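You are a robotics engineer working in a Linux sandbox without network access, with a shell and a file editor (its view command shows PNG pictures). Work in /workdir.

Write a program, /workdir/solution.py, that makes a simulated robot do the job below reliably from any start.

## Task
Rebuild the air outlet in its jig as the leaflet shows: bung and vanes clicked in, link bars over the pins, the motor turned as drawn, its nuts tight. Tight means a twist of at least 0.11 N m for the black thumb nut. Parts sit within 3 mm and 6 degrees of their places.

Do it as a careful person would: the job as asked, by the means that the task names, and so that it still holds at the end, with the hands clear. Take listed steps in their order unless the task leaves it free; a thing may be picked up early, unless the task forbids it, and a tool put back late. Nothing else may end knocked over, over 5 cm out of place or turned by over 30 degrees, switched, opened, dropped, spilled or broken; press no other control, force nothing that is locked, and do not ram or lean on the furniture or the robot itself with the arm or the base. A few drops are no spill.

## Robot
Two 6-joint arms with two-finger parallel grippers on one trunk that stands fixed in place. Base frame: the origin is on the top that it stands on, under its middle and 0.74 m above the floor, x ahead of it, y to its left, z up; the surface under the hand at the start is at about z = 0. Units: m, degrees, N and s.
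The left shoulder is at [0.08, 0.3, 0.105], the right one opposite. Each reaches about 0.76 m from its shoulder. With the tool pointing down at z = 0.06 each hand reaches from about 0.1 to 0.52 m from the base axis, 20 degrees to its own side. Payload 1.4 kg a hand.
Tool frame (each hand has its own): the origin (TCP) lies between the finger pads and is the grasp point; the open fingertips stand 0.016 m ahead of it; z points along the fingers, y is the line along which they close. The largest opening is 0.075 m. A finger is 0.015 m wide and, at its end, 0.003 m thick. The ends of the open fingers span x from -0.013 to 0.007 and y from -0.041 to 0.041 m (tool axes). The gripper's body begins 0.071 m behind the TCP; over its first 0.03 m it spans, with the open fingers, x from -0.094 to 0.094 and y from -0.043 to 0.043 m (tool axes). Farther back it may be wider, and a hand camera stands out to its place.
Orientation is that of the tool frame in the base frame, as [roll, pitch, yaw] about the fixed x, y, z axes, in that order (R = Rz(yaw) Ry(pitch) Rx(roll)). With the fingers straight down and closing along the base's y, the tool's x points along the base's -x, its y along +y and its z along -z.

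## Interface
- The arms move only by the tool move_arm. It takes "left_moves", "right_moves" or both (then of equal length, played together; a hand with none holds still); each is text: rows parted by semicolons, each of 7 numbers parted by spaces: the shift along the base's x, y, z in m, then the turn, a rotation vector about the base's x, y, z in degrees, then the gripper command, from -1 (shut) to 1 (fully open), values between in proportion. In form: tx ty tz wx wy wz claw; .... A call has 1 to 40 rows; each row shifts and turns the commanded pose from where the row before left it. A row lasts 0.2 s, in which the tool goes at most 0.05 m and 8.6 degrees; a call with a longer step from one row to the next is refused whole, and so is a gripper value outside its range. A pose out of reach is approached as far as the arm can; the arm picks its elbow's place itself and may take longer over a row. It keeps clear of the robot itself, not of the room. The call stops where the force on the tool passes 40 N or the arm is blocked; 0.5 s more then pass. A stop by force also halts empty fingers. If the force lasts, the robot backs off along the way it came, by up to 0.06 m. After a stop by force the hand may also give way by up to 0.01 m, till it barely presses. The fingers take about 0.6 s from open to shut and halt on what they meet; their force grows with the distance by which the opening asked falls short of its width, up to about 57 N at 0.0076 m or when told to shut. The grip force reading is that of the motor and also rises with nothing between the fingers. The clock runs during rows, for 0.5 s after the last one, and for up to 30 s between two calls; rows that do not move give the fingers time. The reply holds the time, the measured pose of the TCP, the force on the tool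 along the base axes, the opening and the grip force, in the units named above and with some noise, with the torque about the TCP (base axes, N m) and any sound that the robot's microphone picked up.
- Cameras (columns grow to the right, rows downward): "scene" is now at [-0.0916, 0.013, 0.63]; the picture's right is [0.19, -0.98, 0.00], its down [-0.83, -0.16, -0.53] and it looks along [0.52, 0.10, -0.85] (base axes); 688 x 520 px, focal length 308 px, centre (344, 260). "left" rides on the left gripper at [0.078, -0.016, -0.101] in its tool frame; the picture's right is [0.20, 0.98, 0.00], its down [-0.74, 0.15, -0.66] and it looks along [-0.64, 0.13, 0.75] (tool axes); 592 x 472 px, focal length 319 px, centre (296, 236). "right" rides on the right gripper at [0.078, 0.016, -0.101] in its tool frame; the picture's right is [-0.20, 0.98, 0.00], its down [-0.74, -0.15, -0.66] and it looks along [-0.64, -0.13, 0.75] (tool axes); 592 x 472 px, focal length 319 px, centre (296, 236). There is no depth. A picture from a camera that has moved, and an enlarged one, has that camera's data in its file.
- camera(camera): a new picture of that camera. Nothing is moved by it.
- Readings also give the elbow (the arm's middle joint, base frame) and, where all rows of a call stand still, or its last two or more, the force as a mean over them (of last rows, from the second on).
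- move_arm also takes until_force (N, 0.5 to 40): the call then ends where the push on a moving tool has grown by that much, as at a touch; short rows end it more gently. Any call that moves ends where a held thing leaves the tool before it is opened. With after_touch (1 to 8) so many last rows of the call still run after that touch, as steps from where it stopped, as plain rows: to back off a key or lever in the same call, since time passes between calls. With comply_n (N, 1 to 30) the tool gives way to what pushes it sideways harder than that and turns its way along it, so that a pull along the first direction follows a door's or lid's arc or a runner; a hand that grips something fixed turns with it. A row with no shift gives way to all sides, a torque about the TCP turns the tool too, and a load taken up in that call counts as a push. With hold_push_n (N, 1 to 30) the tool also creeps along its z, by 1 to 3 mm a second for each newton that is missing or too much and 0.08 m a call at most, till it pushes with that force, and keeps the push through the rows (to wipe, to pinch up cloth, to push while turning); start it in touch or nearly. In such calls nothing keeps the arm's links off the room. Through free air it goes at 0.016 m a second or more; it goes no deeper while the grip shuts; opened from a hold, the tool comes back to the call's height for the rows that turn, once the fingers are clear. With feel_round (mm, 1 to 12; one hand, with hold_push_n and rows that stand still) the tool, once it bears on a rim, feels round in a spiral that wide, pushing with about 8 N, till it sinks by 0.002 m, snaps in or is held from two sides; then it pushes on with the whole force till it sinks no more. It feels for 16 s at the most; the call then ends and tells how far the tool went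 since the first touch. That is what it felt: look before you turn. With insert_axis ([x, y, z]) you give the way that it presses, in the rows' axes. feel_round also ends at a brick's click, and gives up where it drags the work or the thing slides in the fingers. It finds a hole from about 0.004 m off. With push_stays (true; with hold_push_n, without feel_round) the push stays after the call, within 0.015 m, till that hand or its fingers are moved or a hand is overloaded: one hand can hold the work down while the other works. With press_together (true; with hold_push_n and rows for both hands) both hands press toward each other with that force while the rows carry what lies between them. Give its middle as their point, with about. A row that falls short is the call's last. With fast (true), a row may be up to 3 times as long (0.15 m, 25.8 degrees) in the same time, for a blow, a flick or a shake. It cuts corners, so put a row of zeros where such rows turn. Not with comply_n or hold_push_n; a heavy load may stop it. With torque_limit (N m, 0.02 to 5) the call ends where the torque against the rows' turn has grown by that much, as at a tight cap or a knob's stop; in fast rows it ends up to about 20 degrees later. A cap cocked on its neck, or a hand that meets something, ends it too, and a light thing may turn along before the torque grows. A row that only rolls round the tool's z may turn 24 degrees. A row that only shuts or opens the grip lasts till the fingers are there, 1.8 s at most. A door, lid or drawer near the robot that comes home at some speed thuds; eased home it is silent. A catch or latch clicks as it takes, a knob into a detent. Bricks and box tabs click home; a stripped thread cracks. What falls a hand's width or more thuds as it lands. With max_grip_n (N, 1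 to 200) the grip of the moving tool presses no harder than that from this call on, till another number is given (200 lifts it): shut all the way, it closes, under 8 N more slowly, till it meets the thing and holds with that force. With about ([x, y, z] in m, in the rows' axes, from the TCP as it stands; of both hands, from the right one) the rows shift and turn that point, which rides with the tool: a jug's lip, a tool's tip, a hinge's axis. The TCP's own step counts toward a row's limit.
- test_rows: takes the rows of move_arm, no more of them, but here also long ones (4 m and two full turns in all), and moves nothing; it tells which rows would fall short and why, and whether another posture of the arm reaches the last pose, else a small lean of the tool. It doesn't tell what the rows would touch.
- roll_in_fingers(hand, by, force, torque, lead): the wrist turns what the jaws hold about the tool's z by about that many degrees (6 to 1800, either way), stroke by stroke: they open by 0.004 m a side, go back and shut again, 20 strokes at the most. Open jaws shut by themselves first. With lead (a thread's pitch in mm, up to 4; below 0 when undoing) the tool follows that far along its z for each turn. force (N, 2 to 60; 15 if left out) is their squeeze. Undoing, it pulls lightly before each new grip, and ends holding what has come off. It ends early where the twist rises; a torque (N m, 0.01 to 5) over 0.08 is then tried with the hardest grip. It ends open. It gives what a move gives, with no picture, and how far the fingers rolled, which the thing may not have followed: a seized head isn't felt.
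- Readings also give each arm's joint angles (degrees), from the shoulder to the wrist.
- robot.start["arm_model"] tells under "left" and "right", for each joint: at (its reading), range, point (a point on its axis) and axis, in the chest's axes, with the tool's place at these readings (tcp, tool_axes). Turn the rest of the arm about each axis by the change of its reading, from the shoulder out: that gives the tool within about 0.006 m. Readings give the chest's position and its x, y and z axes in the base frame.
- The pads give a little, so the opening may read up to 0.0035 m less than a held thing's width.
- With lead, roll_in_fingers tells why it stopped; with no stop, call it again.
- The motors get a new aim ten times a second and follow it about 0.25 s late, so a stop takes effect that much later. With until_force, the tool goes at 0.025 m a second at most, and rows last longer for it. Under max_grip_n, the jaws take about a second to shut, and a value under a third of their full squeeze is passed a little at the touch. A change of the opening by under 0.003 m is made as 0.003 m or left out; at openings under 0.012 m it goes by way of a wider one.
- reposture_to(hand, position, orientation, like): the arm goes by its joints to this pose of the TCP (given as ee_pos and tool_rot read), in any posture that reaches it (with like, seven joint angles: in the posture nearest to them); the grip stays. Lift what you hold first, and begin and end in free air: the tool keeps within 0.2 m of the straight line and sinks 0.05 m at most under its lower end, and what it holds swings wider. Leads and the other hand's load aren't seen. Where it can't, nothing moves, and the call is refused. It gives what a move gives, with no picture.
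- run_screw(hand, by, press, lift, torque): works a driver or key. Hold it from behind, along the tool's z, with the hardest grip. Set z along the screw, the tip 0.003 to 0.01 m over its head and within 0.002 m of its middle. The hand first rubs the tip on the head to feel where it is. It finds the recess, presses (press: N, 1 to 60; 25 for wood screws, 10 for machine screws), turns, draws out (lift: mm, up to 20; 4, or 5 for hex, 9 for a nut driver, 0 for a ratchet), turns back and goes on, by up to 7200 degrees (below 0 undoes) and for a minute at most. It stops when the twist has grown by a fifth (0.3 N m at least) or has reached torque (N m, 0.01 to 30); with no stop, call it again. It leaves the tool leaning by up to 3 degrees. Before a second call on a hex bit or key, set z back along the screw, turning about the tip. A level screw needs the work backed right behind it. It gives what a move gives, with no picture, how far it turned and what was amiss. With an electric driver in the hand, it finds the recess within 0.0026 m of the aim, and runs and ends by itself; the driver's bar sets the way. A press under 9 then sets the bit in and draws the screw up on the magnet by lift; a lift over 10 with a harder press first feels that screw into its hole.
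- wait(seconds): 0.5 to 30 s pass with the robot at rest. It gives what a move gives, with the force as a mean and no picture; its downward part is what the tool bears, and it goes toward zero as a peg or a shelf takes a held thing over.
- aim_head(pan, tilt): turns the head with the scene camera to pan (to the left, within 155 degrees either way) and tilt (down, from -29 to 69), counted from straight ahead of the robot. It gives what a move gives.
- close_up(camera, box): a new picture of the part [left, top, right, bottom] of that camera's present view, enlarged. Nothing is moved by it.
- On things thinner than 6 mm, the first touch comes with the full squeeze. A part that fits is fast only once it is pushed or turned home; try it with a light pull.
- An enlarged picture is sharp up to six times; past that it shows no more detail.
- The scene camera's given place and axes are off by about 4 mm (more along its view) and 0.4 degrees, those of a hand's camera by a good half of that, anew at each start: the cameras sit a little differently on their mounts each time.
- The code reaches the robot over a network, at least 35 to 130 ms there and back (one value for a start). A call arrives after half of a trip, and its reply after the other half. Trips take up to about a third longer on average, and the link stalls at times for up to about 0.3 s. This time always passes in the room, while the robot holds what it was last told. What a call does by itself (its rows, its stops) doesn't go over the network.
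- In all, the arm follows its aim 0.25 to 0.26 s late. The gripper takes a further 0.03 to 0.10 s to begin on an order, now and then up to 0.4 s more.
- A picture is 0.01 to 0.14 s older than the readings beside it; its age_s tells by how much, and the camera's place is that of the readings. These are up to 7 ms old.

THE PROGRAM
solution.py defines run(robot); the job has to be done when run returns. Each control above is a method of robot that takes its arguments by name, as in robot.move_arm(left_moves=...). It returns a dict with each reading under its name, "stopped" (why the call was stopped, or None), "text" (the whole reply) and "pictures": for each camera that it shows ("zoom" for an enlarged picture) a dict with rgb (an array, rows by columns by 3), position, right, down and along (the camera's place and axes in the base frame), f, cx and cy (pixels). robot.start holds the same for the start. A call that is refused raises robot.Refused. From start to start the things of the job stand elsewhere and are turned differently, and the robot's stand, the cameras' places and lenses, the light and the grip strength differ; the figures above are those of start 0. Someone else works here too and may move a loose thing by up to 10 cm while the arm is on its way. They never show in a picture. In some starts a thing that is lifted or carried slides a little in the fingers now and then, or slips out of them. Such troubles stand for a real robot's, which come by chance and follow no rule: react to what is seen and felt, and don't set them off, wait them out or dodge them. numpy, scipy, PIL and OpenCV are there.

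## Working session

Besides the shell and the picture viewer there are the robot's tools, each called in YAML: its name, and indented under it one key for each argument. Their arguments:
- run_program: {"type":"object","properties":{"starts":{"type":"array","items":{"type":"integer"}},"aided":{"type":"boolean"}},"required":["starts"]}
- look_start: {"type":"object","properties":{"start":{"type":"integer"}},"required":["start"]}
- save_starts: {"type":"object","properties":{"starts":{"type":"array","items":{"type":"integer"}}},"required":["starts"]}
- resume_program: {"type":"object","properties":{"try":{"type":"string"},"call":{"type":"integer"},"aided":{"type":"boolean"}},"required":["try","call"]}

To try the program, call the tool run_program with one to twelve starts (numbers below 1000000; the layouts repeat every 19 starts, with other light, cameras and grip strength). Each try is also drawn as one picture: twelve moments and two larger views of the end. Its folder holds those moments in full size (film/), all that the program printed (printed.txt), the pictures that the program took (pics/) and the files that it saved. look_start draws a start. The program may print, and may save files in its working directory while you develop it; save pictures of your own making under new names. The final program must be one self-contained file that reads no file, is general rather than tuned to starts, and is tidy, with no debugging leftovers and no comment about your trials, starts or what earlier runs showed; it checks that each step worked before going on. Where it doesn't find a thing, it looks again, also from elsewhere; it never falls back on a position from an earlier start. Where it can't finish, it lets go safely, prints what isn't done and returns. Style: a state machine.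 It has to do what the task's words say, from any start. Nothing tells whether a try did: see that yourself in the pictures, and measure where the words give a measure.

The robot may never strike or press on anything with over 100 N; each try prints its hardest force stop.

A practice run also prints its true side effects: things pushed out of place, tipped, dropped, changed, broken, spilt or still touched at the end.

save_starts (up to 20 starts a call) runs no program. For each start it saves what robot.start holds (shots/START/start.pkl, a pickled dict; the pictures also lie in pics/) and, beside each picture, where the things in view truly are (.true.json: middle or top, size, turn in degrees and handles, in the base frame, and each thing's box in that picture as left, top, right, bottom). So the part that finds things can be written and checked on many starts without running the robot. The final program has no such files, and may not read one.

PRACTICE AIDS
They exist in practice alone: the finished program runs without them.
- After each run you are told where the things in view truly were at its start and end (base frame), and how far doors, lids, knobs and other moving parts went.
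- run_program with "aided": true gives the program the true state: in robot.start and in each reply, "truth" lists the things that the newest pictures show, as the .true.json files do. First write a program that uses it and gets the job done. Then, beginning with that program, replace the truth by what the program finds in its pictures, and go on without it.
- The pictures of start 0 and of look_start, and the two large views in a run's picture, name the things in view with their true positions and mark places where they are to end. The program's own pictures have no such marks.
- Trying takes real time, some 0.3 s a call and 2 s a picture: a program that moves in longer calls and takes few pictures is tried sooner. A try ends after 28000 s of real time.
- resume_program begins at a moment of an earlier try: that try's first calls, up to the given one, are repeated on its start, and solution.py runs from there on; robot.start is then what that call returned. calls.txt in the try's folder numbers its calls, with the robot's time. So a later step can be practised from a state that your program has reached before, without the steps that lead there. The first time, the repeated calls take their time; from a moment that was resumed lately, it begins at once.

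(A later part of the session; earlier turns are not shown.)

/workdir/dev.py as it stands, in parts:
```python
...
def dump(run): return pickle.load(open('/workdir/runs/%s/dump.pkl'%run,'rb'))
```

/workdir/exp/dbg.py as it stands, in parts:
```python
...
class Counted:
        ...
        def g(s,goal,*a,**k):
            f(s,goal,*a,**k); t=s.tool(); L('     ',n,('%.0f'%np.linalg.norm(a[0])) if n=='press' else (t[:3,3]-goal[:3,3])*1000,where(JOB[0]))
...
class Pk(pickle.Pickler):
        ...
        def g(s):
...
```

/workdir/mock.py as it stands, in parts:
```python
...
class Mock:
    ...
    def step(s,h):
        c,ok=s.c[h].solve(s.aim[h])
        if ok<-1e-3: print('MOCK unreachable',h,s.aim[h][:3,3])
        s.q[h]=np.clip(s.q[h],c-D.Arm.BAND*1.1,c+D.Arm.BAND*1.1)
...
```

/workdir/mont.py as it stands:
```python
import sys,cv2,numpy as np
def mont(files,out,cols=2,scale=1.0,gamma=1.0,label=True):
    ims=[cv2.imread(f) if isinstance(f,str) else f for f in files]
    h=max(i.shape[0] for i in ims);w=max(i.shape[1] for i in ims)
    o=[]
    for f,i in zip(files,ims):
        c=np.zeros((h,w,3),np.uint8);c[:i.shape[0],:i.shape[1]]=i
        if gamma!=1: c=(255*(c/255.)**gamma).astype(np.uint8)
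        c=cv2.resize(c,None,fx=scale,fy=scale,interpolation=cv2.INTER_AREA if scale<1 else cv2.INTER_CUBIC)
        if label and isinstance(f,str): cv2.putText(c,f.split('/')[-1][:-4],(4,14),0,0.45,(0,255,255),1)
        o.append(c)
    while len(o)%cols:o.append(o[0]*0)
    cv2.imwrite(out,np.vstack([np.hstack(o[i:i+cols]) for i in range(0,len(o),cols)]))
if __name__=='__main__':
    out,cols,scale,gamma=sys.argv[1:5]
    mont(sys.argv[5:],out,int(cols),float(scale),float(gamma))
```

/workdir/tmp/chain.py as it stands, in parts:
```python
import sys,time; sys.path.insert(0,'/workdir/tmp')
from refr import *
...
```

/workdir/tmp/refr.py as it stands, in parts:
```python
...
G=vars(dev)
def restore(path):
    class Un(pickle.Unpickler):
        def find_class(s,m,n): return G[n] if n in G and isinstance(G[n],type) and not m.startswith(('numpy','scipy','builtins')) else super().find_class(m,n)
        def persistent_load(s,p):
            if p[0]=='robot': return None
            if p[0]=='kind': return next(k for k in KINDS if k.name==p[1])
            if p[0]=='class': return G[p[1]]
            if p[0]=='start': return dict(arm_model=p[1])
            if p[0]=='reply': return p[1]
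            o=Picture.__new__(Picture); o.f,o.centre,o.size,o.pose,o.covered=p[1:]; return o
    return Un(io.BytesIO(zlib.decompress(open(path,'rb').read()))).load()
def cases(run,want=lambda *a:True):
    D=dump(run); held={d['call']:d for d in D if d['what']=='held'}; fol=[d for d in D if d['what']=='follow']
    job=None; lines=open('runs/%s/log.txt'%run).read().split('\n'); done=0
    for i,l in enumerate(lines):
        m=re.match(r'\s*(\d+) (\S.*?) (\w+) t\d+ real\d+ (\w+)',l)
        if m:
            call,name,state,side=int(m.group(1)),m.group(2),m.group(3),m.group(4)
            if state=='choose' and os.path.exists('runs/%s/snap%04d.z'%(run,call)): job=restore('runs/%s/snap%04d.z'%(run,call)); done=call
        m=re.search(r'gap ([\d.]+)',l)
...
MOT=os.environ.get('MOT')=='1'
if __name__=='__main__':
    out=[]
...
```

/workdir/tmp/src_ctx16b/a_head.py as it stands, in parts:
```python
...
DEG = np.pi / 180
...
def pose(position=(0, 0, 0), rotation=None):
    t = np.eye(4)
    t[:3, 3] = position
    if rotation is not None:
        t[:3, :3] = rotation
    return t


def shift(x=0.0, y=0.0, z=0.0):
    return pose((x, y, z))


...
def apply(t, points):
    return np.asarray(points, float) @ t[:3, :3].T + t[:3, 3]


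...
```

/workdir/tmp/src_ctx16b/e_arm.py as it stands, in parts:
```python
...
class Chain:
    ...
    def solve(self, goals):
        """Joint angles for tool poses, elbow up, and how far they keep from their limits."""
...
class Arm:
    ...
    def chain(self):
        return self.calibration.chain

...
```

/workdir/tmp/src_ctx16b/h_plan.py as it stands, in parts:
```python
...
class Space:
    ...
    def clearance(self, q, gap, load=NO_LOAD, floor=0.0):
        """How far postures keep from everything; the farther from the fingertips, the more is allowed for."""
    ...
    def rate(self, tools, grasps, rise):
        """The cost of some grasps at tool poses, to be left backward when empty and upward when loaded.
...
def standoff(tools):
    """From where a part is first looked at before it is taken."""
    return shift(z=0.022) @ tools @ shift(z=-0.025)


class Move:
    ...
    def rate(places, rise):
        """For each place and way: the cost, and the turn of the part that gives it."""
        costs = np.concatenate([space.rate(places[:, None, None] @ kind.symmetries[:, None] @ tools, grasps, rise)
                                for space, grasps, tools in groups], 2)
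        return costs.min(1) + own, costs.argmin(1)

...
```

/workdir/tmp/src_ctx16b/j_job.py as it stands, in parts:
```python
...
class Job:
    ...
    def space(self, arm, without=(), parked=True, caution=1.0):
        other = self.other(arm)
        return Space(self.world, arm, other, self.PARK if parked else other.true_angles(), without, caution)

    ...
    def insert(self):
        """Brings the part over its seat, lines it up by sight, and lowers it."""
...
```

```bash
cd /workdir; for s in 126 136 128 135 133 127; do echo == $s; grep -n -B3 "no hand" runs/041_start$s/log.txt | grep -E "fit|SETBACK" | cut -c1-170 | head -14; ls runs/041_start$s | grep snap | tr '\n' ' '; done; grep -n "def motor_grasps" -A32 src/*.py; grep -n "MOTORS *=" -A12 src/*.py
```

```text
== 126
538- 441    fit motor OK sup 0.94 n187 col 0.69 sh 0.97 at [ 383.4 -460.8   20.1] yaw -131 up -0.99 moved [ 0.7  1.8 -1.6  0.5  2.3 15.2] n134
540: 441   SETBACK Setback('no hand can bring it to its place')
544: 441   SETBACK Setback('no hand can bring it to its place')
551- 443    fit motor OK sup 0.61 n83 col 0.69 sh 0.77 at [ 396.2 -459.9    9.7] yaw -133 up -0.99 moved [ 3.6  1.7 -5.8 -7.2  8.5  9.3] n135
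553: 443   SETBACK Setback('no hand can bring it to its place')
snap0075.z snap0093.z snap0143.z snap0169.z snap0190.z snap0214.z snap0241.z snap0269.z snap0290.z snap0311.z snap0333.z snap0363.z snap0402.z snap0422.z snap0435.z snap0441.z snap0443.z snap0492.z snap0522.z snap0525.z snap0541.z snap0565.z snap0578.z snap0616.z == 136
100-  93    fit bung OK sup 0.93 n56 col 0.00 sh 0.23 at [295.6 209.2  14.9] yaw -117 up 1.00 moved [-1.8  0.1 -8.5  0.  -4.5  2.7] n043
102:  93   SETBACK Setback('no hand can bring it to its place')
106:  93   SETBACK Setback('no hand can bring it to its place')
511- 408    fit motor OK sup 0.92 n109 col 0.26 sh 1.00 at [ 509.9 -232.6   15.9] yaw -119 up 0.00 moved [ 0.2  0.4  0.8  3.5 -1.5  0.5] n117
513: 408   SETBACK Setback('no hand can bring it to its place')
517: 408   SETBACK Setback('no hand can bring it to its place')
537- 423    fit motor OK sup 0.91 n107 col 0.25 sh 1.00 at [ 508.6 -231.6   19.5] yaw -119 up 0.01 moved [ 0.3  1.1  0.4  1.5 -0.5  0.2] n122
539: 423   SETBACK Setback('no hand can bring it to its place')
565- 444    fit motor OK sup 0.91 n106 col 0.26 sh 1.00 at [ 511.4 -233.8   11.4] yaw -119 up -0.00 moved [-0.4 -0.9 -0.   1.2 -0.7 -0.5] n133
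567: 444   SETBACK Setback('no hand can bring it to its place')
592- 464    fit motor OK sup 0.93 n108 col 0.26 sh 1.00 at [ 509.3 -232.2   17.5] yaw -119 up 0.00 moved [ 0.5  0.6 -0.2 -0.  -6.   6.3] n142
594: 464   SETBACK Setback('no hand can bring it to its place')
619- 484    fit motor OK sup 0.95 n109 col 0.25 sh 1.00 at [ 509.2 -232.1   17.7] yaw -118 up 0.01 moved [ 0.8  0.5  0.3  0.8  0.3 -0.5] n151
621: 484   SETBACK Setback('no hand can bring it to its place')
snap0072.z snap0090.z snap0093.z snap0138.z snap0158.z snap0179.z snap0200.z snap0224.z snap0249.z snap0270.z snap0291.z snap0312.z snap0335.z snap0359.z snap0374.z snap0389.z snap0408.z snap0423.z snap0444.z snap0464.z snap0484.z snap0499.z snap0543.z snap0562.z snap0606.z == 128
75-  63    fit bung NO sup 0.45 n52 col 0.96 sh 1.00 at [ 446.6 -129.9   22. ] yaw -33 up -0.25 moved [ 2.8  5.5 -2.6  9.7 -0.6 -2.5] n023
76-  63    fit bung OK sup 0.79 n130 col 0.93 sh 1.00 at [ 449.9 -129.3   18.7] yaw -35 up -0.25 moved [ 1.2 10.6  4.7 50.1 -6.8  0.3] n024
78:  63   SETBACK Setback('no hand can bring it to its place')
82:  63   SETBACK Setback('no hand can bring it to its place')
89-  65    fit bung OK sup 0.79 n129 col 0.95 sh 1.00 at [ 450.1 -129.3   18.6] yaw 10 up -0.25 moved [ 0.   4.5  0.7 15.3 -0.4 -3.8] n025
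91:  65   SETBACK Setback('no hand can bring it to its place')
98-  67    fit bung OK sup 0.78 n121 col 0.93 sh 1.00 at [ 450.3 -129.3   18.4] yaw 10 up -0.25 moved [ 0.4  2.5  2.8 11.3 -0.4 -2.8] n026
100:  67   SETBACK Setback('no hand can bring it to its place')
107-  69    fit bung OK sup 0.77 n127 col 0.95 sh 1.00 at [ 450.1 -129.3   18.6] yaw 9 up -0.25 moved [  1.1  10.1   4.4  46.7  -0.5 -11.6] n027
109:  69   SETBACK Setback('no hand can bring it to its place')
116-  71    fit bung OK sup 0.80 n130 col 0.93 sh 1.00 at [ 450.3 -129.4   18.4] yaw 10 up -0.25 moved [ 0.4  3.7  2.6 18.2 -0.4 -4.6] n028
118:  71   SETBACK Setback('no hand can bring it to its place')
125-  73    fit bung OK sup 0.81 n124 col 0.93 sh 1.00 at [ 450.4 -129.4   18.4] yaw 10 up -0.25 moved [ 0.4  2.3  2.6 11.2 -0.4 -2.8] n029
127:  73   SETBACK Setback('no hand can bring it to its place')
snap0044.z snap0061.z snap0063.z snap0065.z snap0067.z snap0069.z snap0071.z snap0073.z snap0098.z snap0122.z snap0144.z snap0155.z snap0180.z snap0204.z snap0228.z snap0249.z snap0274.z snap0296.z snap0316.z snap0332.z snap0349.z snap0360.z snap0373.z snap0382.z snap0401.z snap0402.z snap0406.z snap0410.z snap0421.z snap0425.z snap0429.z snap0434.z snap0438.z == 135
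553- 439    fit nut NO sup 0.57 n33 col 0.83 sh 1.00 at [327.9 -17.   30. ] yaw -165 up 0.37 moved [ -4.2  -0.7  -4.  -18.4  22.3   0.8] n127
554- 440    fit nut OK sup 0.91 n63 col 0.64 sh 1.00 at [318.5 -13.8  32.9] yaw 114 up -1.00 moved [ 1.   0.7 -0.4 -0.1 -0.   3.1] n128
556: 440   SETBACK Setback('no hand can bring it to its place')
599- 477    fit nut OK sup 0.78 n106 col 0.47 sh 0.98 at [ 345.4 -127.8   36.2] yaw -90 up 1.00 moved [-0.1 -0.2 -1.2  0.3 -1.7  0. ] n137
602: 477   SETBACK Setback('no hand can bring it to its place')
617- 485    fit nut NO sup 0.50 n50 col 0.84 sh 0.86 at [324.5  -5.8  29.7] yaw 171 up -0.01 moved [-0.1  1.   1.7  4.1 -0.3 -2.9] n141
618- 486    fit nut OK sup 0.86 n109 col 0.71 sh 0.75 at [320.3 -14.2  30.9] yaw 91 up -1.00 moved [-1.1  3.4  1.6 -0.3  0.2  4. ] n142
620: 486   SETBACK Setback('no hand can bring it to its place')
627- 488    fit nut OK sup 0.83 n88 col 0.78 sh 0.86 at [319.1 -13.9  32.1] yaw -72 up -1.00 moved [ 2.3  0.2  0.4 -0.  -0.5 -0.4] n143
629: 488   SETBACK Setback('no hand can bring it to its place')
639- 491    fit nut NO sup 0.50 n57 col 0.92 sh 0.97 at [322.8  -6.2  31.5] yaw 147 up -0.03 moved [ 1.9 -1.6 -0.   5.5 -1.5 -3. ] n147
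640- 492    fit nut OK sup 0.85 n113 col 0.76 sh 0.75 at [320.  -14.1  31.2] yaw -20 up -1.00 moved [ 6.1 -0.2  1.3  0.4  0.3 -0. ] n148
642: 492   SETBACK Setback('no hand can bring it to its place')
652- 495    fit nut NO sup 0.48 n48 col 0.83 sh 0.83 at [322.8  -5.5  31.6] yaw -39 up 0.03 moved [ 1.4 -0.5  1.   8.2  1.3  2.1] n152
snap0068.z snap0088.z snap0121.z snap0137.z snap0168.z snap0191.z snap0212.z snap0236.z snap0261.z snap0282.z snap0305.z snap0326.z snap0349.z snap0369.z snap0385.z snap0410.z snap0423.z snap0440.z snap0477.z snap0478.z snap0486.z snap0488.z snap0492.z snap0496.z snap0499.z snap0503.z snap0506.z == 133
497- 391    fit motor OK sup 0.76 n86 col 0.64 sh 0.76 at [ 386.  -118.3   16.6] yaw -78 up -0.91 moved [ 2.1 -3.  -0.7 -6.2 -1.7 -2. ] n112
499: 391   SETBACK Setback('no hand can bring it to its place')
503: 391   SETBACK Setback('no hand can bring it to its place')
510- 393    fit motor OK sup 0.78 n86 col 0.65 sh 0.76 at [ 386.6 -117.8   16.1] yaw -71 up -0.91 moved [-0.   2.8 -0.9 -2.5 -1.5  1.3] n114
512: 393   SETBACK Setback('no hand can bring it to its place')
519- 395    fit motor OK sup 0.77 n87 col 0.63 sh 0.76 at [ 383.6 -117.9   16.7] yaw -62 up -0.93 moved [  1.1  -4.2  -2.6 -13.1  -8.1  -9. ] n116
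521: 395   SETBACK Setback('no hand can bring it to its place')
528- 397    fit motor OK sup 0.75 n84 col 0.65 sh 0.76 at [ 383.2 -118.7   17.3] yaw -71 up -0.91 moved [  1.7  -5.5  -1.6 -14.4  -3.5  -0.8] n118
530: 397   SETBACK Setback('no hand can bring it to its place')
537- 399    fit motor OK sup 0.77 n91 col 0.64 sh 0.76 at [ 384.5 -117.9   16.2] yaw -62 up -0.93 moved [  0.4  -0.7  -3.8 -12.7  -5.7  -1.4] n120
539: 399   SETBACK Setback('no hand can bring it to its place')
646: 485   SETBACK Setback('no hand can bring it to its place')
651: 486   SETBACK Setback('no hand can bring it to its place')
696- 520    fit nut OK sup 0.81 n39 col 0.74 sh 0.26 at [ 316.  -116.6   16.6] yaw 41 up 0.04 moved [ -8.4 -11.    5.2  -4.8  -1.9  -0.1] n165
snap0049.z snap0066.z snap0119.z snap0142.z snap0165.z snap0186.z snap0212.z snap0238.z snap0261.z snap0286.z snap0307.z snap0328.z snap0348.z snap0363.z snap0378.z snap0391.z snap0393.z snap0395.z snap0397.z snap0399.z snap0414.z snap0454.z snap0467.z snap0485.z snap0486.z snap0521.z snap0549.z snap0575.z snap0586.z == 127
589- 499    fit motor OK sup 1.00 n91 col 0.61 sh 0.30 at [ 325.  -273.7   14.6] yaw -149 up -1.00 moved [-1.8 -1.2  4.1 -0.4  2.4  1. ] n137
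591: 499   SETBACK Setback('no hand can bring it to its place')
595: 499   SETBACK Setback('no hand can bring it to its place')
715- 603    fit nut OK sup 0.86 n112 col 0.72 sh 1.00 at [ 643.7 -494.2    8.4] yaw 160 up -1.00 moved [-9.8  0.5  3.1 -0.8  0.4 -4. ] n165
717: 603   SETBACK Setback('no hand can bring it to its place')
769- 645    fit nut OK sup 0.82 n113 col 0.41 sh 0.98 at [ 352.9 -271.7   35.5] yaw -106 up 1.00 moved [-0.6 -0.2 -1.9  0.2 -1.6 -0.2] n175
772: 645   SETBACK Setback('no hand can bring it to its place')
790- 656    fit nut OK sup 0.95 n112 col 0.68 sh 1.00 at [ 640.7 -490.2    6.8] yaw 159 up -1.00 moved [9.8 5.5 5.8 0.7 0.6 0.5] n179
792: 656   SETBACK Setback('no hand can bring it to its place')
830- 685    fit nut OK sup 0.84 n112 col 0.78 sh 1.00 at [ 587. -405.    4.] yaw -103 up -0.00 moved [ 3.9 -2.6 -8.3  0.6  0.1 -0.9] n188
832: 685   SETBACK Setback('no hand can bring it to its place')
snap0053.z snap0068.z snap0098.z snap0119.z snap0141.z snap0165.z snap0194.z snap0218.z snap0241.z snap0263.z snap0292.z snap0314.z snap0352.z snap0371.z snap0390.z snap0440.z snap0499.z snap0551.z snap0562.z snap0565.z snap0578.z snap0604.z snap0645.z snap0646.z snap0657.z snap0672.z snap0686.z snap0753.z src/f_kinds.py:112:def motor_grasps():
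src/f_kinds.py-113-    """The motor is taken over its plug or round its can; a fallen one aslant from the plug's side, by either end."""
src/f_kinds.py-114-    for t in range(-24, 41, 8):
src/f_kinds.py-115-        yield from (Grasp((0, -2.9, 19.5), 11, yaw, t, 40.7, abs(t) / 30) for yaw in (0, 180))
src/f_kinds.py-116-    round_can = [Grasp((0, 0, 19.5), 11, yaw, t, 35, 1 + abs(t) / 30, flat=False)
src/f_kinds.py-117-                 for yaw in range(0, 360, 12) for t in range(-24, 41, 8)]
src/f_kinds.py-118-    round_can += [Grasp((0, 0, z), 11, side * yaw, side * t, 35, 4, flip * EY, flat=False)
src/f_kinds.py-119-                  for z, flip, tilts in ((21, 0, (47, 55, 63)), (3, 180, (25, 33, 41)))
src/f_kinds.py-120-                  for t in tilts for side in (1, -1) for yaw in (70, 90, 110)]
src/f_kinds.py-121-    yield from (grasp for grasp in round_can if grasp.spares(PLUG + EARS))
src/f_kinds.py-122-
src/f_kinds.py-123-
src/f_kinds.py-124-def fallen_vane_grasps():
src/f_kinds.py-125-    """A fallen vane is taken across its blade, by its tongue, or by its faces from whichever side is up."""
src/f_kinds.py-126-    for t in TILTS:
src/f_kinds.py-127-        for yaw in (90, -90):
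src/f_kinds.py-128-            if abs(t) <= 120:
src/f_kinds.py-129-                yield Grasp((-4, 0, 31), 17 if abs(t) >= 60 else 9, yaw, t, 56, 9, flat=False)
src/f_kinds.py-130-            if 60 <= abs(t) <= 120:
src/f_kinds.py-131-                yield Grasp((-12.4, 0, 31.1), 17, yaw, t, 49.7, 12, -68 * EY, flat=False, opening=62)
src/f_kinds.py-132-            if (grasp := Grasp((0, 0, -8), 12.5, yaw, t, 16.5, 8, flat=False, opening=27)).spares(VANE_BODY):
src/f_kinds.py-133-                yield grasp
src/f_kinds.py-134-        for yaw, aside in product((0, 180), (-10, -5, 0, 5, 10)):
src/f_kinds.py-135-            point = apply(hand((-4.5, 0, 28), yaw * DEG, t * DEG), (aside, 0, -17 + abs(aside) / 6))
src/f_kinds.py-136-            grasp = Grasp(point, 7, yaw, t, 3.2, 5 + abs(aside) / 10, opening=20)
src/f_kinds.py-137-            if grasp.spares(FLANGE + TONGUE + box(14.5, 21.3, -7, 7, 36.5, 40.5)) and min(point[::2] - (4, 38)) < 0:
src/f_kinds.py-138-                yield grasp
src/f_kinds.py-139-
src/f_kinds.py-140-
src/f_kinds.py-141-TILTS = list(range(-180, 180, 15))
src/f_kinds.py-142-FRAMES = Kind("frame", FRAME, 1)
src/f_kinds.py-143-LEAFLETS = Kind("leaflet", LEAFLET, 1)
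src/f_kinds.py-144-RACKS = Kind("vane board", loaded_rack(HOLDERS), 2, glimpse=0.25)
src/f_kinds.py:156:MOTORS = Kind("motor", MOTOR, 1, (-EZ, EZ, (3, 8, 0), (-3, 8, 0)), 1, motor_grasps(), 14.2, 9, plain=0.6,
src/f_kinds.py-157-              tips=((0, 1, -2), (0, 3, 1)))
src/f_kinds.py-158-NUTS = Kind("nut", NUT, 2, (-EX, EZ, -EZ), 24,
src/f_kinds.py-159-            [Grasp((0, 0, 18.5 if abs(t) < 120 else 14), 11, 0, t, 18, 0, flat=False)
src/f_kinds.py-160-             for t in TILTS + [-48, -51, -54, -67, 132, 129, 126, 113]]
src/f_kinds.py-161-            + [Grasp((0, 0, 11.5), 11, 0, t, 23, 2, roll * EX) for roll in (90, -90) for t in (0, 7.5)],
src/f_kinds.py-162-            9.3, 5, tips=((-3, 0, 1),))
src/f_kinds.py-163-BOARD_KINDS = (RACKS, RAIL_BOARDS, TRAYS)
src/f_kinds.py-164-KINDS = (FRAMES, LEAFLETS, *BOARD_KINDS, BARS, MOTORS, BUNGS, NUTS, VANES)
src/f_kinds.py-165-
src/f_kinds.py-166-# The leaflet's steps, in their order: what goes where in the frame's axes.
src/f_kinds.py-167-# A nut is put on where its thread begins, and wound down from there.
src/f_kinds.py-168-THREAD = 3.5
```

```bash
cd /workdir; ls src; cat src/f_*.py | sed -n 1,260p
```

```text
a_head.py
b_shape.py
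c_models.py
d_fit.py
e_arm.py
f_kinds.py
g_world.py
h_plan.py
i_scout.py
j_job.py

# ----------------------------------------------------- kinds of things, ways to hold them

def hand(point, yaw=0.0, tilt=0.0):
    """A tool pose that points down, but for a tilt ahead about the line along which it closes."""
    return pose(point, rot(EZ * yaw) @ rot(-EY * tilt) @ np.diag([-1.0, 1.0, -1.0]))


class Grasp:
    """The pads meet at a point of the part, some depth ahead of the TCP (mm, degrees).

    Where that leaves only the very tips, the hand goes down by touch before it shuts.
    """

    def __init__(self, point, depth, yaw, tilt, width, cost, turned=0 * EX, flat=True, opening=None):
        self.width, self.cost, self.flat, self.by_touch = width * MM, cost, flat, depth > 14
        self.pads = pose(np.multiply(point, MM)) @ turn(turned, DEG) @ hand((0, 0, 0), yaw * DEG, tilt * DEG)
        self.pose = self.pads @ shift(z=-depth * MM)
        self.opening = (opening or np.clip(width + 18, 34, 66)) * MM

    def spares(self, shape):
        """Whether the shut fingers keep off a shape of the part."""
        balls = finger_balls(self.width)
        return shape.distance(apply(self.pose, balls[:, :3]), balls[:, 3]).min() > 1 * MM


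class Kind:
    """What is known beforehand of a kind of thing.

    downs: the ways in which it can lie, the usual one first.  turns: how many turns about
    its z look alike.  entry: how far over its seat it first meets the work.  push: the most
    that it is pushed home with (N).  plain: the share of its outline that a good view shows.
    askew: by how many degrees it may seem to lean when it lies flat.  glimpse: the share of
    it that has to be in view if the match is a striking one.  tips: ways in which it may be
    set on an edge and left to tip over, for near the table the hand can't turn it by a quarter.
    """

    def __init__(self, name, model, count, downs=(-EZ,), turns=1, grasps=(), entry=0.0, push=0, clicks=False,
                 plain=0.76, askew=6, glimpse=1.0, tips=()):
        self.name, self.model, self.count, self.push, self.clicks = name, model, count, push, clicks
        self.plain, self.askew, self.glimpse = plain, askew * DEG, glimpse
        self.grasps, self.entry, self.round = list(grasps), entry * MM, turns > 2
        self.symmetries = flat_pose(0, 0, 0, np.arange(turns) * 2 * np.pi / turns)
        corners = model.shape.triangles.reshape(-1, 3)
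        self.corners = corners[ConvexHull(corners).vertices]
        self.dots = np.r_[dots(model.shape, 50)[0], self.corners[::len(self.corners) // 16 + 1]]
        self.middle, self.size = (corners.min(0) + corners.max(0)) / 2, np.ptp(corners, axis=0).max()
        self.rests, self.tips = ([self.resting(unit(down)) for down in ways] for ways in (downs, tips))

    def resting(self, down):
        """The pose on the table in which a direction of the thing points down."""
        rest = turn(EY if abs(down[2]) > 0.99 else unit(np.cross(down, -EZ)), np.arccos(-down[2]))
        return shift(*-apply(rest, self.middle)[:2], -apply(rest, self.corners)[:, 2].min()) @ rest

    def swivels(self, picture, placed, pivot, wanted=4):
        """Of the ways to lie that keep a point of the thing where a picture shows it, the few that match best."""
        eye, low, found = picture.pose[:3, 3], apply(placed, self.corners)[:, 2].min(), []
        way = apply(placed, pivot) - eye
        for rest, yaw in product(self.rests, np.arange(0, 360, 30) * DEG):
            guess = flat_pose(0, 0, low, yaw) @ rest
            point = apply(guess, pivot)
            guess = pose(eye + way * (point[2] - eye[2]) / way[2] - point) @ guess
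            doubt = self.doubt(guess, 5, 5, 5, 7, 7, 9)
            near = search(self.model, picture, inv(picture.pose) @ guess, doubt, None, 250, 1)
            outline = Outline(self.model.shape, near[0], picture, None, 3, 110)
            found.append((edge_scores(outline, picture, near, 2)[0], picture.pose @ near[0]))
        return [guess for _, guess in sorted(found, key=lambda hit: -hit[0])[:wanted]]

    def squared(self, placed):
        """The pose of a round thing spun till its y is level."""
        return placed @ turn(EZ, np.arctan2(placed[2, 1], placed[2, 0])) if self.round else placed

    def sits(self, placed, seat, distance, angle):
        """Whether a pose is near a seat, in any of the turns that look alike."""
        if self.round:
            placed = placed @ turn(EZ, -yaw_of(inv(seat) @ placed))
        return any(close_to(placed @ alike, seat, distance, angle) for alike in self.symmetries)

    def laid(self, placed):
        """The pose turned into one of the ways to lie, if it is nearly in one."""
        for rest in self.rests:
            up = self.squared(placed)[:3, :3] @ rest[2, :3]
            if up[2] > np.cos(self.askew):
                middle = apply(placed, self.middle)
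                return pose(middle, rot(np.cross(up, EZ))) @ pose(-middle) @ placed
        return placed

    def doubt(self, placed, *values):
        """Covariance in own axes of errors of the middle along and about the base's axes (mm, degrees)."""
        change = adjoint(pose(self.middle))
        return change @ spread(*values, of=placed) @ change.T

    def around(self, placed, margin):
        """Points that enclose the thing with a margin."""
        ways = np.r_[np.eye(3), -np.eye(3)]
        return (apply(placed, self.corners)[:, None] + margin * ways).reshape(-1, 3)


def loaded_rack(holders):
    vanes = [("black|grey", 2, dots(join(BLADE.at(t) for t in holders), 60))] if holders else []
    return Model(RACK.shape + join(VANE_BODY.at(t) for t in holders), *RACK.patches, *vanes)


def bung_grasps():
    """The bung is taken by its knob or, if it has fallen on its head, by its stem."""
    for t in TILTS:
        yield Grasp((0, 0, 21 + 4 * np.sin(t * DEG) ** 2), 11, 0, t, 16, abs(t - 7.5) / 30, flat=False)
        if abs(t) > 120:
            yield Grasp((0, 0, 3 * np.cos(t * DEG) ** 2), 11, 0, t, 14, 3, flat=False)


def motor_grasps():
    """The motor is taken over its plug or round its can; a fallen one aslant from the plug's side, by either end."""
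    for t in range(-24, 41, 8):
        yield from (Grasp((0, -2.9, 19.5), 11, yaw, t, 40.7, abs(t) / 30) for yaw in (0, 180))
    round_can = [Grasp((0, 0, 19.5), 11, yaw, t, 35, 1 + abs(t) / 30, flat=False)
                 for yaw in range(0, 360, 12) for t in range(-24, 41, 8)]
    round_can += [Grasp((0, 0, z), 11, side * yaw, side * t, 35, 4, flip * EY, flat=False)
                  for z, flip, tilts in ((21, 0, (47, 55, 63)), (3, 180, (25, 33, 41)))
                  for t in tilts for side in (1, -1) for yaw in (70, 90, 110)]
    yield from (grasp for grasp in round_can if grasp.spares(PLUG + EARS))


def fallen_vane_grasps():
    """A fallen vane is taken across its blade, by its tongue, or by its faces from whichever side is up."""
    for t in TILTS:
        for yaw in (90, -90):
            if abs(t) <= 120:
                yield Grasp((-4, 0, 31), 17 if abs(t) >= 60 else 9, yaw, t, 56, 9, flat=False)
            if 60 <= abs(t) <= 120:
                yield Grasp((-12.4, 0, 31.1), 17, yaw, t, 49.7, 12, -68 * EY, flat=False, opening=62)
            if (grasp := Grasp((0, 0, -8), 12.5, yaw, t, 16.5, 8, flat=False, opening=27)).spares(VANE_BODY):
                yield grasp
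        for yaw, aside in product((0, 180), (-10, -5, 0, 5, 10)):
            point = apply(hand((-4.5, 0, 28), yaw * DEG, t * DEG), (aside, 0, -17 + abs(aside) / 6))
            grasp = Grasp(point, 7, yaw, t, 3.2, 5 + abs(aside) / 10, opening=20)
            if grasp.spares(FLANGE + TONGUE + box(14.5, 21.3, -7, 7, 36.5, 40.5)) and min(point[::2] - (4, 38)) < 0:
                yield grasp


TILTS = list(range(-180, 180, 15))
FRAMES = Kind("frame", FRAME, 1)
LEAFLETS = Kind("leaflet", LEAFLET, 1)
RACKS = Kind("vane board", loaded_rack(HOLDERS), 2, glimpse=0.25)
RAIL_BOARDS = Kind("link board", RAILS, 1, turns=2, glimpse=0.25)
TRAYS = Kind("motor board", TRAY, 1, glimpse=0.25)
BUNGS = Kind("bung", BUNG, 1, (-EZ, (-4, 0, 1), (-2, 0, -1), EZ), 24,
             [grasp for grasp in bung_grasps() if grasp.spares(BRIM)], 10.6, 33, True)
VANES = Kind("vane", VANE, 8, ((0, 14, 1), (0, -14, 1)), 1,
             [Grasp((-4, 0, 39), 7, yaw, t, 3.2, abs(t - 12) / 25 + yaw / 180)
              for yaw in (0, 180) for t in range(-20, 51, 5)] + list(fallen_vane_grasps()),
             10.4, 29, True, plain=0.68, glimpse=0.5)
BARS = Kind("link bar", BAR, 2, (-EZ,), 2,
            [Grasp((0, y, 5.5 + abs(t) / 25), 12, -90, t, 12, abs(t - 5) / 30 + abs(y - 3) / 25)
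             for y in (3, -35, 41) for t in range(-25, 46, 10)], 14, 13, plain=0.92, askew=20)
MOTORS = Kind("motor", MOTOR, 1, (-EZ, EZ, (3, 8, 0), (-3, 8, 0)), 1, motor_grasps(), 14.2, 9, plain=0.6,
              tips=((0, 1, -2), (0, 3, 1)))
NUTS = Kind("nut", NUT, 2, (-EX, EZ, -EZ), 24,
            [Grasp((0, 0, 18.5 if abs(t) < 120 else 14), 11, 0, t, 18, 0, flat=False)
             for t in TILTS + [-48, -51, -54, -67, 132, 129, 126, 113]]
            + [Grasp((0, 0, 11.5), 11, 0, t, 23, 2, roll * EX) for roll in (90, -90) for t in (0, 7.5)],
            9.3, 5, tips=((-3, 0, 1),))
BOARD_KINDS = (RACKS, RAIL_BOARDS, TRAYS)
KINDS = (FRAMES, LEAFLETS, *BOARD_KINDS, BARS, MOTORS, BUNGS, NUTS, VANES)

# The leaflet's steps, in their order: what goes where in the frame's axes.
# A nut is put on where its thread begins, and wound down from there.
THREAD = 3.5
LEAFLET_STEPS = (
    [("drain bung", BUNGS, shift(*np.r_[DRAIN, DECK - 10.6] * MM))]
    + [("vane %d" % (k + 1), VANES, shift(0, y * MM, DECK * MM)) for k, y in enumerate(SLOTS)]
    + [("link bar %d" % (k + 1), BARS, shift(PIN * MM, np.mean(SLOTS[4 * k:4 * k + 4]) * MM, (DECK + 40) * MM))
       for k in (0, 1)]
    + [("motor", MOTORS, shift(*np.r_[WELL, DECK - 11] * MM))]
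    + [("nut %d" % (k + 1), NUTS, shift(x * MM, WELL[1] * MM, (DECK + EAR - 11 + THREAD) * MM))
       for k, x in enumerate(STUDS)])
```

```bash
cd /workdir; cat > tmp/why.py <<'E'
import sys; sys.path.insert(0,'/workdir'); sys.path.insert(0,'/workdir/tmp')
from dev import *
import dev,io,zlib,time
G=vars(dev)
src=open('tmp/refr.py').read(); exec(src[src.index('def restore'):src.index('def cases')])
def why(run,call):
    job=restore('runs/041_start%s/snap%04d.z'%(run,call)); thing=job.step.thing
    if thing is None:
        thing=[t for t in job.world.things if t.kind is job.step.kind and t.strayed and t.pose is not None][0]
    k=thing.kind
    print('==',run,call,k.name,np.round(thing.pose[:3,3]*1000,1),'up in part',np.round(thing.pose[2,:3],2),'low %.1f'%(apply(thing.pose,k.corners)[:,2].min()*1000),'y axis',np.round(thing.pose[:3,1],2))
    for caution in (1,-0.2,-1):
        for arm in job.arms:
            sp=job.space(arm,[thing],caution=caution); tools=np.array([g.pose for g in k.grasps])
            T=thing.pose[None][:,None,None]@k.symmetries[:,None]@tools
            c=sp.rate(T,k.grasps,0.02)
            stages=np.array([T,T@shift(z=-0.03),shift(z=.02)@T,standoff(T)]); q,room=sp.chain.solve(stages); ok=room.min(0)>3*DEG
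            cl=sp.clearance(q[0][ok],np.broadcast_to([g.opening for g in k.grasps],ok.shape)[ok]) if ok.any() else np.zeros(1)-1
            print(' caution',caution,arm.side,'reachable',ok.sum(),'finite',np.isfinite(c).sum(),'best clear %.1f'%(cl.max()*1000), 'grasps',np.flatnonzero(np.isfinite(c).any(1)[0])[:10])
    return job,thing
if __name__=='__main__':
    for a in sys.argv[1:]:
        why(*map(int,a.split(':')))
E
python3 tmp/why.py 126:441 136:408 128:63 135:440 136:93 128:402
```

```text
Traceback (most recent call last):
  File "/workdir/tmp/why.py", line 23, in <module>
    why(*map(int,a.split(':')))
    ~~~^^^^^^^^^^^^^^^^^^^^^^^^
  File "/workdir/tmp/why.py", line 11, in why
    print('==',run,call,k.name,np.round(thing.pose[:3,3]*1000,1),'up in part',np.round(thing.pose[2,:3],2),'low %.1f'%(apply(thing.pose,k.corners)[:,2].min()*1000),'y axis',np.round(thing.pose[:3,1],2))
                                        ~~~~~~~~~~^^^^^^
TypeError: 'NoneType' object is not subscriptable
```

```bash
cd /workdir; python3 mont.py tmp/m1.png 3 0.6 0.8 runs/041_start126/n134.jpg runs/041_start136/n117.jpg runs/041_start128/n024.jpg runs/041_start135/n142.jpg runs/041_start133/n112.jpg runs/041_start127/n137.jpg; grep -n -A14 "^MOTOR\b\|^PLUG\|^EARS" src/c_models.py | head -40
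```

```text
67:PLUG, PLUG_TOP = box(-7.9, 7.9, -23.3, -15, 12.4, 21.3), np.array([0, -20.5, 19]) * MM
68:EARS = join(box(*sorted((16 * k, 33 * k)), -6.1, 6.1, 11, EAR) + hole(rounded(2.65, 2.65, 2, 27 * k), EAR)
69-            for k in (1, -1))
70:MOTOR = Model(
71-    join([lathe([(16.15, 0), (17.45, 1.7), (17.45, 21), (16.75, 22)], n=36), PLUG, EARS,
72-          hole(rectangle(-4, 4, -9, 13), 22, dark=False)]),
73-    ("blue", 2, spots((-5, 0, 5), (-21.5, -19), 21.4)),
74-    ("metal", 2, both_ways(spots((-12, -7, 7, 12), (-10, 0, 10), 22), 11)),
75-    ("metal", 1, both_ways(spots((-31, -21, 21, 31), (-4, 4), EAR), 11.7)),
76-    ("table|wood", 1, both_ways(spots((-28, 28), (-20, 20), 6), 11)))
77-
78-# The bung and a nut stand on their origin, as they do when fitted.
79-BRIM = lathe([(11, 10.6), (11, 13.6)])
80-BUNG_BODY = lathe([(5.5, 0), (7, 2.5), (7, 10.6)]) + BRIM + lathe([(8, 13.6), (8, 25), (7, 26)])
81-BUNG = Model(BUNG_BODY, ("red", 1, dots(BUNG_BODY, 60)))
82-SLEEVE, HEAD = lathe([(5.5, 0), (5.5, 12)]), lathe([(8.95, 12), (8.95, 23)])
83-NUT = Model(SLEEVE + HEAD + hole(circle(2.25, n=12), 23),
84-            ("brass", 1, dots(lathe([(5.5, 0), (5.5, 8)]), 30)), ("black|grey", 1, dots(HEAD, 40)))
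```

View /workdir/tmp/m1.png

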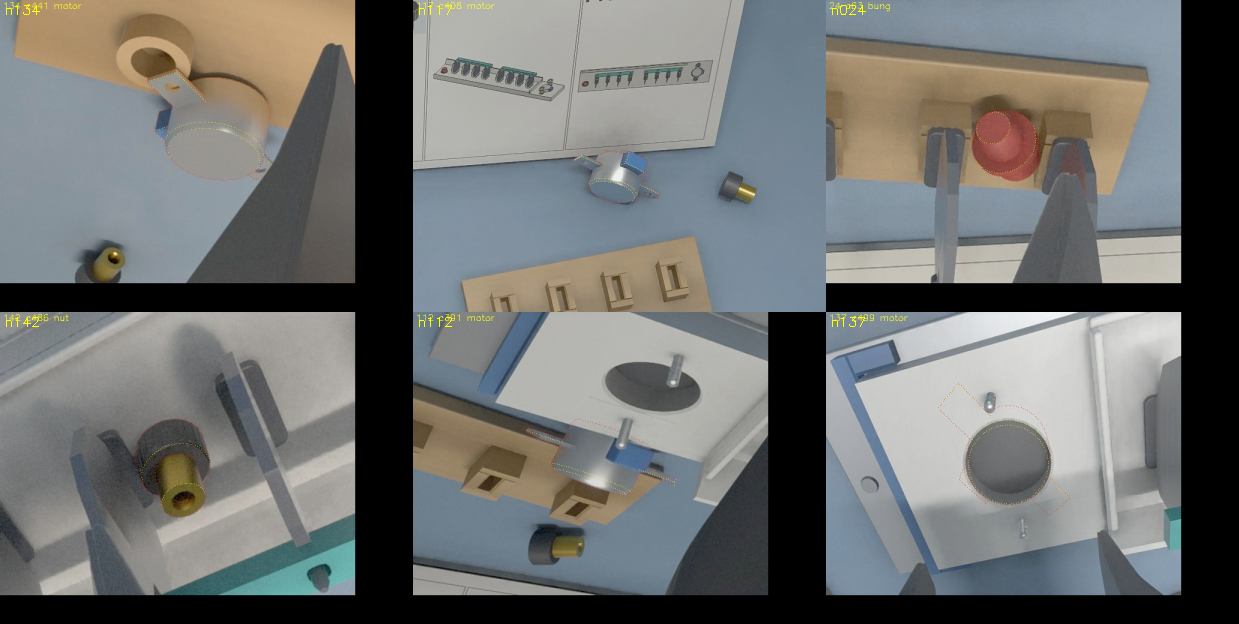

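```bash
cd /workdir; cat > tmp/why.py <<'E'
import sys; sys.path.insert(0,'/workdir'); sys.path.insert(0,'/workdir/tmp')
from dev import *
import dev,io,zlib,time
G=vars(dev)
src=open('tmp/refr.py').read(); exec(src[src.index('def restore'):src.index('def cases')])
def case(run,call):
    job=restore('runs/041_start%s/snap%04d.z'%(run,call)); k=job.step.kind
    D=[d for d in dump('041_start%s'%run) if d['call']==call]
    thing=job.step.thing or [t for t in job.world.things if t.kind is k and t.strayed][0]
    if thing.pose is None:
        fits=[d for d in D if 'pose' in d]; thing.pose=fits[-1]['pose']
    return job,thing
def why(run,call):
    job,thing=case(run,call)
    k=thing.kind
    print('==',run,call,k.name,np.round(thing.pose[:3,3]*1000,1),'up in part',np.round(thing.pose[2,:3],2),'low %.1f'%(apply(thing.pose,k.corners)[:,2].min()*1000),'y axis',np.round(thing.pose[:3,1],2))
    for caution in (1,-1):
        for arm in job.arms:
            sp=job.space(arm,[thing],caution=caution); tools=np.array([g.pose for g in k.grasps])
            T=thing.pose[None][:,None,None]@k.symmetries[:,None]@tools
            c=sp.rate(T,k.grasps,0.02)
            stages=np.array([T,T@shift(z=-0.03),shift(z=.02)@T,standoff(T)]); q,room=sp.chain.solve(stages); ok=room.min(0)>3*DEG
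            cl=sp.clearance(q[0][ok],np.broadcast_to([g.opening for g in k.grasps],ok.shape)[ok]) if ok.any() else np.zeros(1)-1
            print(' caution',caution,arm.side,'reachable',ok.sum(),'finite',np.isfinite(c).sum(),'best clear %.1f'%(cl.max()*1000), 'grasps',np.flatnonzero(np.isfinite(c).any(1)[0])[:10])
    return job,thing
if __name__=='__main__':
    for a in sys.argv[1:]:
        why(*map(int,a.split(':')))
E
python3 - <<'E'
import sys; sys.path.insert(0,'/workdir')
from dev import *
D=dump('041_start126')
for d in D:
    if d['call']==441: print(d['what'],list(d))
E
python3 tmp/why.py 126:441 136:408 128:63 135:440 136:93
```

```text
fit ['what', 'call', 'eye', 'cast', 'pose', 'kind', 'T', 'sup', 'n', 'col', 'share', 'strayed', 'state', 'holders', 'obst', 'gap', 'mount', 'ok', 'doubts', 'guesses']
== 126 441 motor [ 141.8 -492.4  239. ] up in part [ 0.03  0.75 -0.66] low 207.2 y axis [0.61 0.24 0.75]
 caution 1 left reachable 0 finite 0 best clear -1000.0 grasps []
 caution 1 right reachable 0 finite 0 best clear -1000.0 grasps []
 caution -1 left reachable 0 finite 0 best clear -1000.0 grasps []
 caution -1 right reachable 0 finite 0 best clear -1000.0 grasps []
== 136 408 motor [ 119.2   88.4 1150.7] up in part [-0.   -0.12 -0.99] low 1126.9 y axis [-0.98  0.19 -0.12]
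 caution 1 left reachable 0 finite 0 best clear -1000.0 grasps []
 caution 1 right reachable 0 finite 0 best clear -1000.0 grasps []
 caution -1 left reachable 0 finite 0 best clear -1000.0 grasps []
 caution -1 right reachable 0 finite 0 best clear -1000.0 grasps []
== 128 63 bung [206.8 -96.4 234.3] up in part [ 0.12  0.85 -0.51] low 214.6 y axis [ 0.51 -0.13  0.85]
 caution 1 left reachable 41 finite 39 best clear 30.0 grasps [ 1  2  3  4  5 14 15 16 17 18]
 caution 1 right reachable 36 finite 36 best clear 30.0 grasps [ 1  2  3 16 17 18 19 20]
 caution -1 left reachable 41 finite 39 best clear 30.0 grasps [ 1  2  3  4  5 14 15 16 17 18]
 caution -1 right reachable 36 finite 36 best clear 30.0 grasps [ 1  2  3 16 17 18 19 20]
== 135 440 nut [318.7 -13.8  44. ] up in part [-0.  0. -1.] low 21.0 y axis [ 0.11 -0.99  0.  ]
 caution 1 left reachable 117 finite 0 best clear -5.2 grasps []
 caution 1 right reachable 117 finite 0 best clear -4.7 grasps []
 caution -1 left reachable 117 finite 0 best clear -2.0 grasps []
 caution -1 right reachable 117 finite 0 best clear -3.5 grasps []
== 136 93 bung [320.2 278.9 184.1] up in part [-0.02  0.66 -0.76] low 159.9 y axis [-0.23 -0.72  0.66]
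 caution 1 left reachable 14 finite 14 best clear 30.0 grasps [ 3  4 14 15 16 17]
 caution 1 right reachable 29 finite 13 best clear 30.0 grasps [4 5 6]
 caution -1 left reachable 14 finite 14 best clear 30.0 grasps [ 3  4 14 15 16 17]
 caution -1 right reachable 29 finite 15 best clear 30.0 grasps [4 5 6]
```

```bash
cd /workdir; sed -i "s/fits=\[d for d in D if 'pose' in d\]; thing.pose=fits\[-1\]\['pose'\]/fits=[d for d in D if 'T' in d]; thing.pose=fits[-1]['T']/" tmp/why.py; python3 tmp/why.py 126:441 136:408 128:63; sed -n 1,400p src/i_scout.py
```

```text
== 126 441 motor [ 382.6 -458.9   31.3] up in part [ 0.08  0.09 -0.99] low 7.3 y axis [-0.74  0.66  0.09]
 caution 1 left reachable 0 finite 0 best clear -1000.0 grasps []
 caution 1 right reachable 0 finite 0 best clear -1000.0 grasps []
 caution -1 left reachable 0 finite 0 best clear -1000.0 grasps []
 caution -1 right reachable 0 finite 0 best clear -1000.0 grasps []
== 136 408 motor [ 500.7 -226.4   13.1] up in part [-0.35 -0.94  0.  ] low -4.3 y axis [ 0.17  0.31 -0.94]
 caution 1 left reachable 1 finite 0 best clear -47.9 grasps []
 caution 1 right reachable 9 finite 0 best clear -3.6 grasps []
 caution -1 left reachable 1 finite 0 best clear -40.7 grasps []
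 caution -1 right reachable 9 finite 0 best clear -0.2 grasps []
== 128 63 bung [ 437.5 -131.4   22. ] up in part [ 0.94 -0.24 -0.25] low 7.9 y axis [ 0.1  -0.97 -0.24]
 caution 1 left reachable 85 finite 0 best clear -5.4 grasps []
 caution 1 right reachable 77 finite 0 best clear -5.4 grasps []
 caution -1 left reachable 85 finite 0 best clear -3.6 grasps []
 caution -1 right reachable 77 finite 0 best clear -3.6 grasps []



# -------------------------------------------------------------------- finding things

class Scout:
    """Finds things in the cameras' pictures and keeps the world up to date."""

    def __init__(self, world, arms):
        self.world, self.arms = world, arms

    def hide_robot(self, picture):
        for middles, radii in [arm.balls() for arm in self.arms] + [(MAST_BALLS[:, :3], MAST_BALLS[:, 3])]:
            picture.hide_balls(middles, radii)
        return picture

    def obstacles(self, picture, thing, placed):
        """What may hide a thing, in the camera's axes."""
        company = [other for other in self.world.things if thing in (other, other.board)]
        shape = self.world.shapes(company, apply(placed, thing.kind.middle))
        if thing.kind is RAIL_BOARDS:
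            shape += join(BAR_BODY.mute().at(placed @ seat) for seat in RAIL_SEATS)
        return shape.at(inv(picture.pose))

    def take_bearings(self, eye, picture, without=()):
        """Corrects an arm's calibration by the frame, if its picture shows that."""
        world = self.world
        if world.frame is None:
            return False
        obstacles = world.shapes([world.things[0], *world.clicked_in(), *without], world.frame[:3, 3], 0.3)
        return eye.find_frame(picture, world.model(world.things[0]), world.frame, obstacles.at(inv(picture.pose)))

    def fit(self, picture, thing, guesses, doubts, expected):
        """The best pose of a thing near one of some guesses, or None.

        Less is asked of what was expected there, but not of a strayed vane: seen edge on, it half fits in any tilt.
        """
        kind, model, to_camera = thing.kind, self.world.model(thing), inv(picture.pose)
        share, count = (0.1, 20) if expected else (0.4, 50) if kind.size > 0.3 else (0.7, 20)
        best, placed = None, None
        for guess in guesses:
            obstacles = self.obstacles(picture, thing, guess)
            fit = locate(model, picture, to_camera @ guess, kind.doubt(guess, *doubts), obstacles)
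            fit.share = picture.sees(apply(fit.pose, kind.dots), obstacles).mean()
            fit.striking = fit.share > kind.glimpse and fit.support + fit.colour > 1.55
            fit.merit -= fit.share < share and not fit.striking
            if best is None or fit.merit > best.merit:
                best, placed = fit, picture.pose @ fit.pose
                if kind.round:
                    placed = placed @ turn(EZ, -as_six(inv(guess) @ placed)[5])
        support = best.support + 0.2 * (expected and not (kind is VANES and thing.strayed))
        plain = best.share >= share and support > kind.plain and support + best.colour > 1.05
        return placed if best.count >= count and (plain or best.striking) else None

    def check(self, eye, thing, margin, *doubts, flip=False):
        """Looks whether a thing is near where it is thought to be, and notes just where."""
        whole = thing.board or thing
        picture = eye.look((whole if flip else thing).kind.around((whole if flip else thing).pose, margin))
        if thing.fitted:
            self.take_bearings(eye, picture)
        guesses = [whole.pose]
        if flip and len(whole.kind.symmetries) == 1:
            guesses.append(pose(whole.middle) @ turn(EZ, np.pi) @ pose(-whole.middle) @ whole.pose)
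        if flip and thing.kind is MOTORS and thing.strayed:
            guesses += MOTORS.swivels(picture, thing.pose, MOTORS.middle)
        placed = self.fit(picture, whole, guesses, doubts, True)
        if placed is None or self.world.twin_at(whole, placed):
            return False
        self.world.move(whole, placed if thing.fitted or thing.board else thing.kind.laid(placed))
        return True

    def survey(self, eye):
        """Takes a picture and looks all over it for what is missing.  Tells whether it shows the frame."""
        world, picture = self.world, eye.look()
        framed = eye.arm and self.take_bearings(eye, picture)
        world.note_table(self.hide_robot(picture))
        in_view = picture.covered
        for kind in KINDS:
            for thing in world.lost(kind):
                grounds = (*BOARD_KINDS, FRAMES, MOTORS) if thing.strayed else BOARD_KINDS
                others = [other.shape() for other in world.known() if not (kind.grasps and other.kind in grounds)]
                others += [JIG_RIM.at(other.pose) for other in world.known(FRAMES) if kind not in (BUNGS, NUTS)]
                others += [BASE_PLATE.at(arm.chain.foot) for arm in self.arms]
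                picture.covered = in_view.copy()
                picture.mask(join(others).at(inv(picture.pose)), 4 * MM)
                if not self.spot(eye, picture, thing):
                    break
        return framed

    def spot(self, eye, picture, thing):
        """Scans a picture for a thing's colours, and takes a closer look at the likeliest places."""
        world, kind, origin = self.world, thing.kind, picture.pose[:3, 3]
        rests = kind.rests[:1]
        if thing.strayed and kind.grasps:
            rests = [shift(z=height * MM) @ rest for rest in kind.rests for height in (0, DECK)]
        found = [hit for rest in rests for hit in scan(world.model(thing), picture, rest, world.inside)
                 if kind is not LEAFLETS or abs(yaw_of(hit[1])) < 50 * DEG]
        found = [guess for score, guess in sorted(found, key=lambda hit: -hit[0])[:12] if score > 0.45]
        for _ in range(3):
            if not found:
                break
            middle = apply(found[0], kind.middle)
            same = [np.linalg.norm(apply(guess, kind.middle) - middle) < 0.4 * kind.size for guess in found]
            guesses = [world.settle(kind, guess, origin) for guess, near in zip(found, same) if near][:4]
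            found = [guess for guess, near in zip(found, same) if not near]
            close = picture if kind.size > 0.3 else self.hide_robot(eye.look(kind.around(guesses[0], 0.03), 5))
            width, swivel = 3 + 40 * kind.size, 3 + 0.3 / kind.size
            rounds = [(width, width, 4, tilt, tilt, swivel) for tilt in ((1, 12) if kind.grasps else (1,))]
            if kind is VANES:
                close.mask(join(other.shape() for other in world.known(VANES, NUTS)).at(inv(close.pose)), MM)
                guesses, rounds = tumble(VANE_PROFILE, close, middle), [(4, 4, 6, 5, 5, 5)]
            elif kind is MOTORS and thing.strayed:
                guesses, rounds = guesses[:1] + kind.swivels(close, guesses[0], PLUG_TOP), [(4, 4, 4, 5, 5, 7)]
            for doubts in rounds:
                placed = self.fit(close, thing, guesses, doubts, False)
                if placed is not None and world.admit(thing, world.settle(kind, placed, origin)):
                    return True
        return False
```

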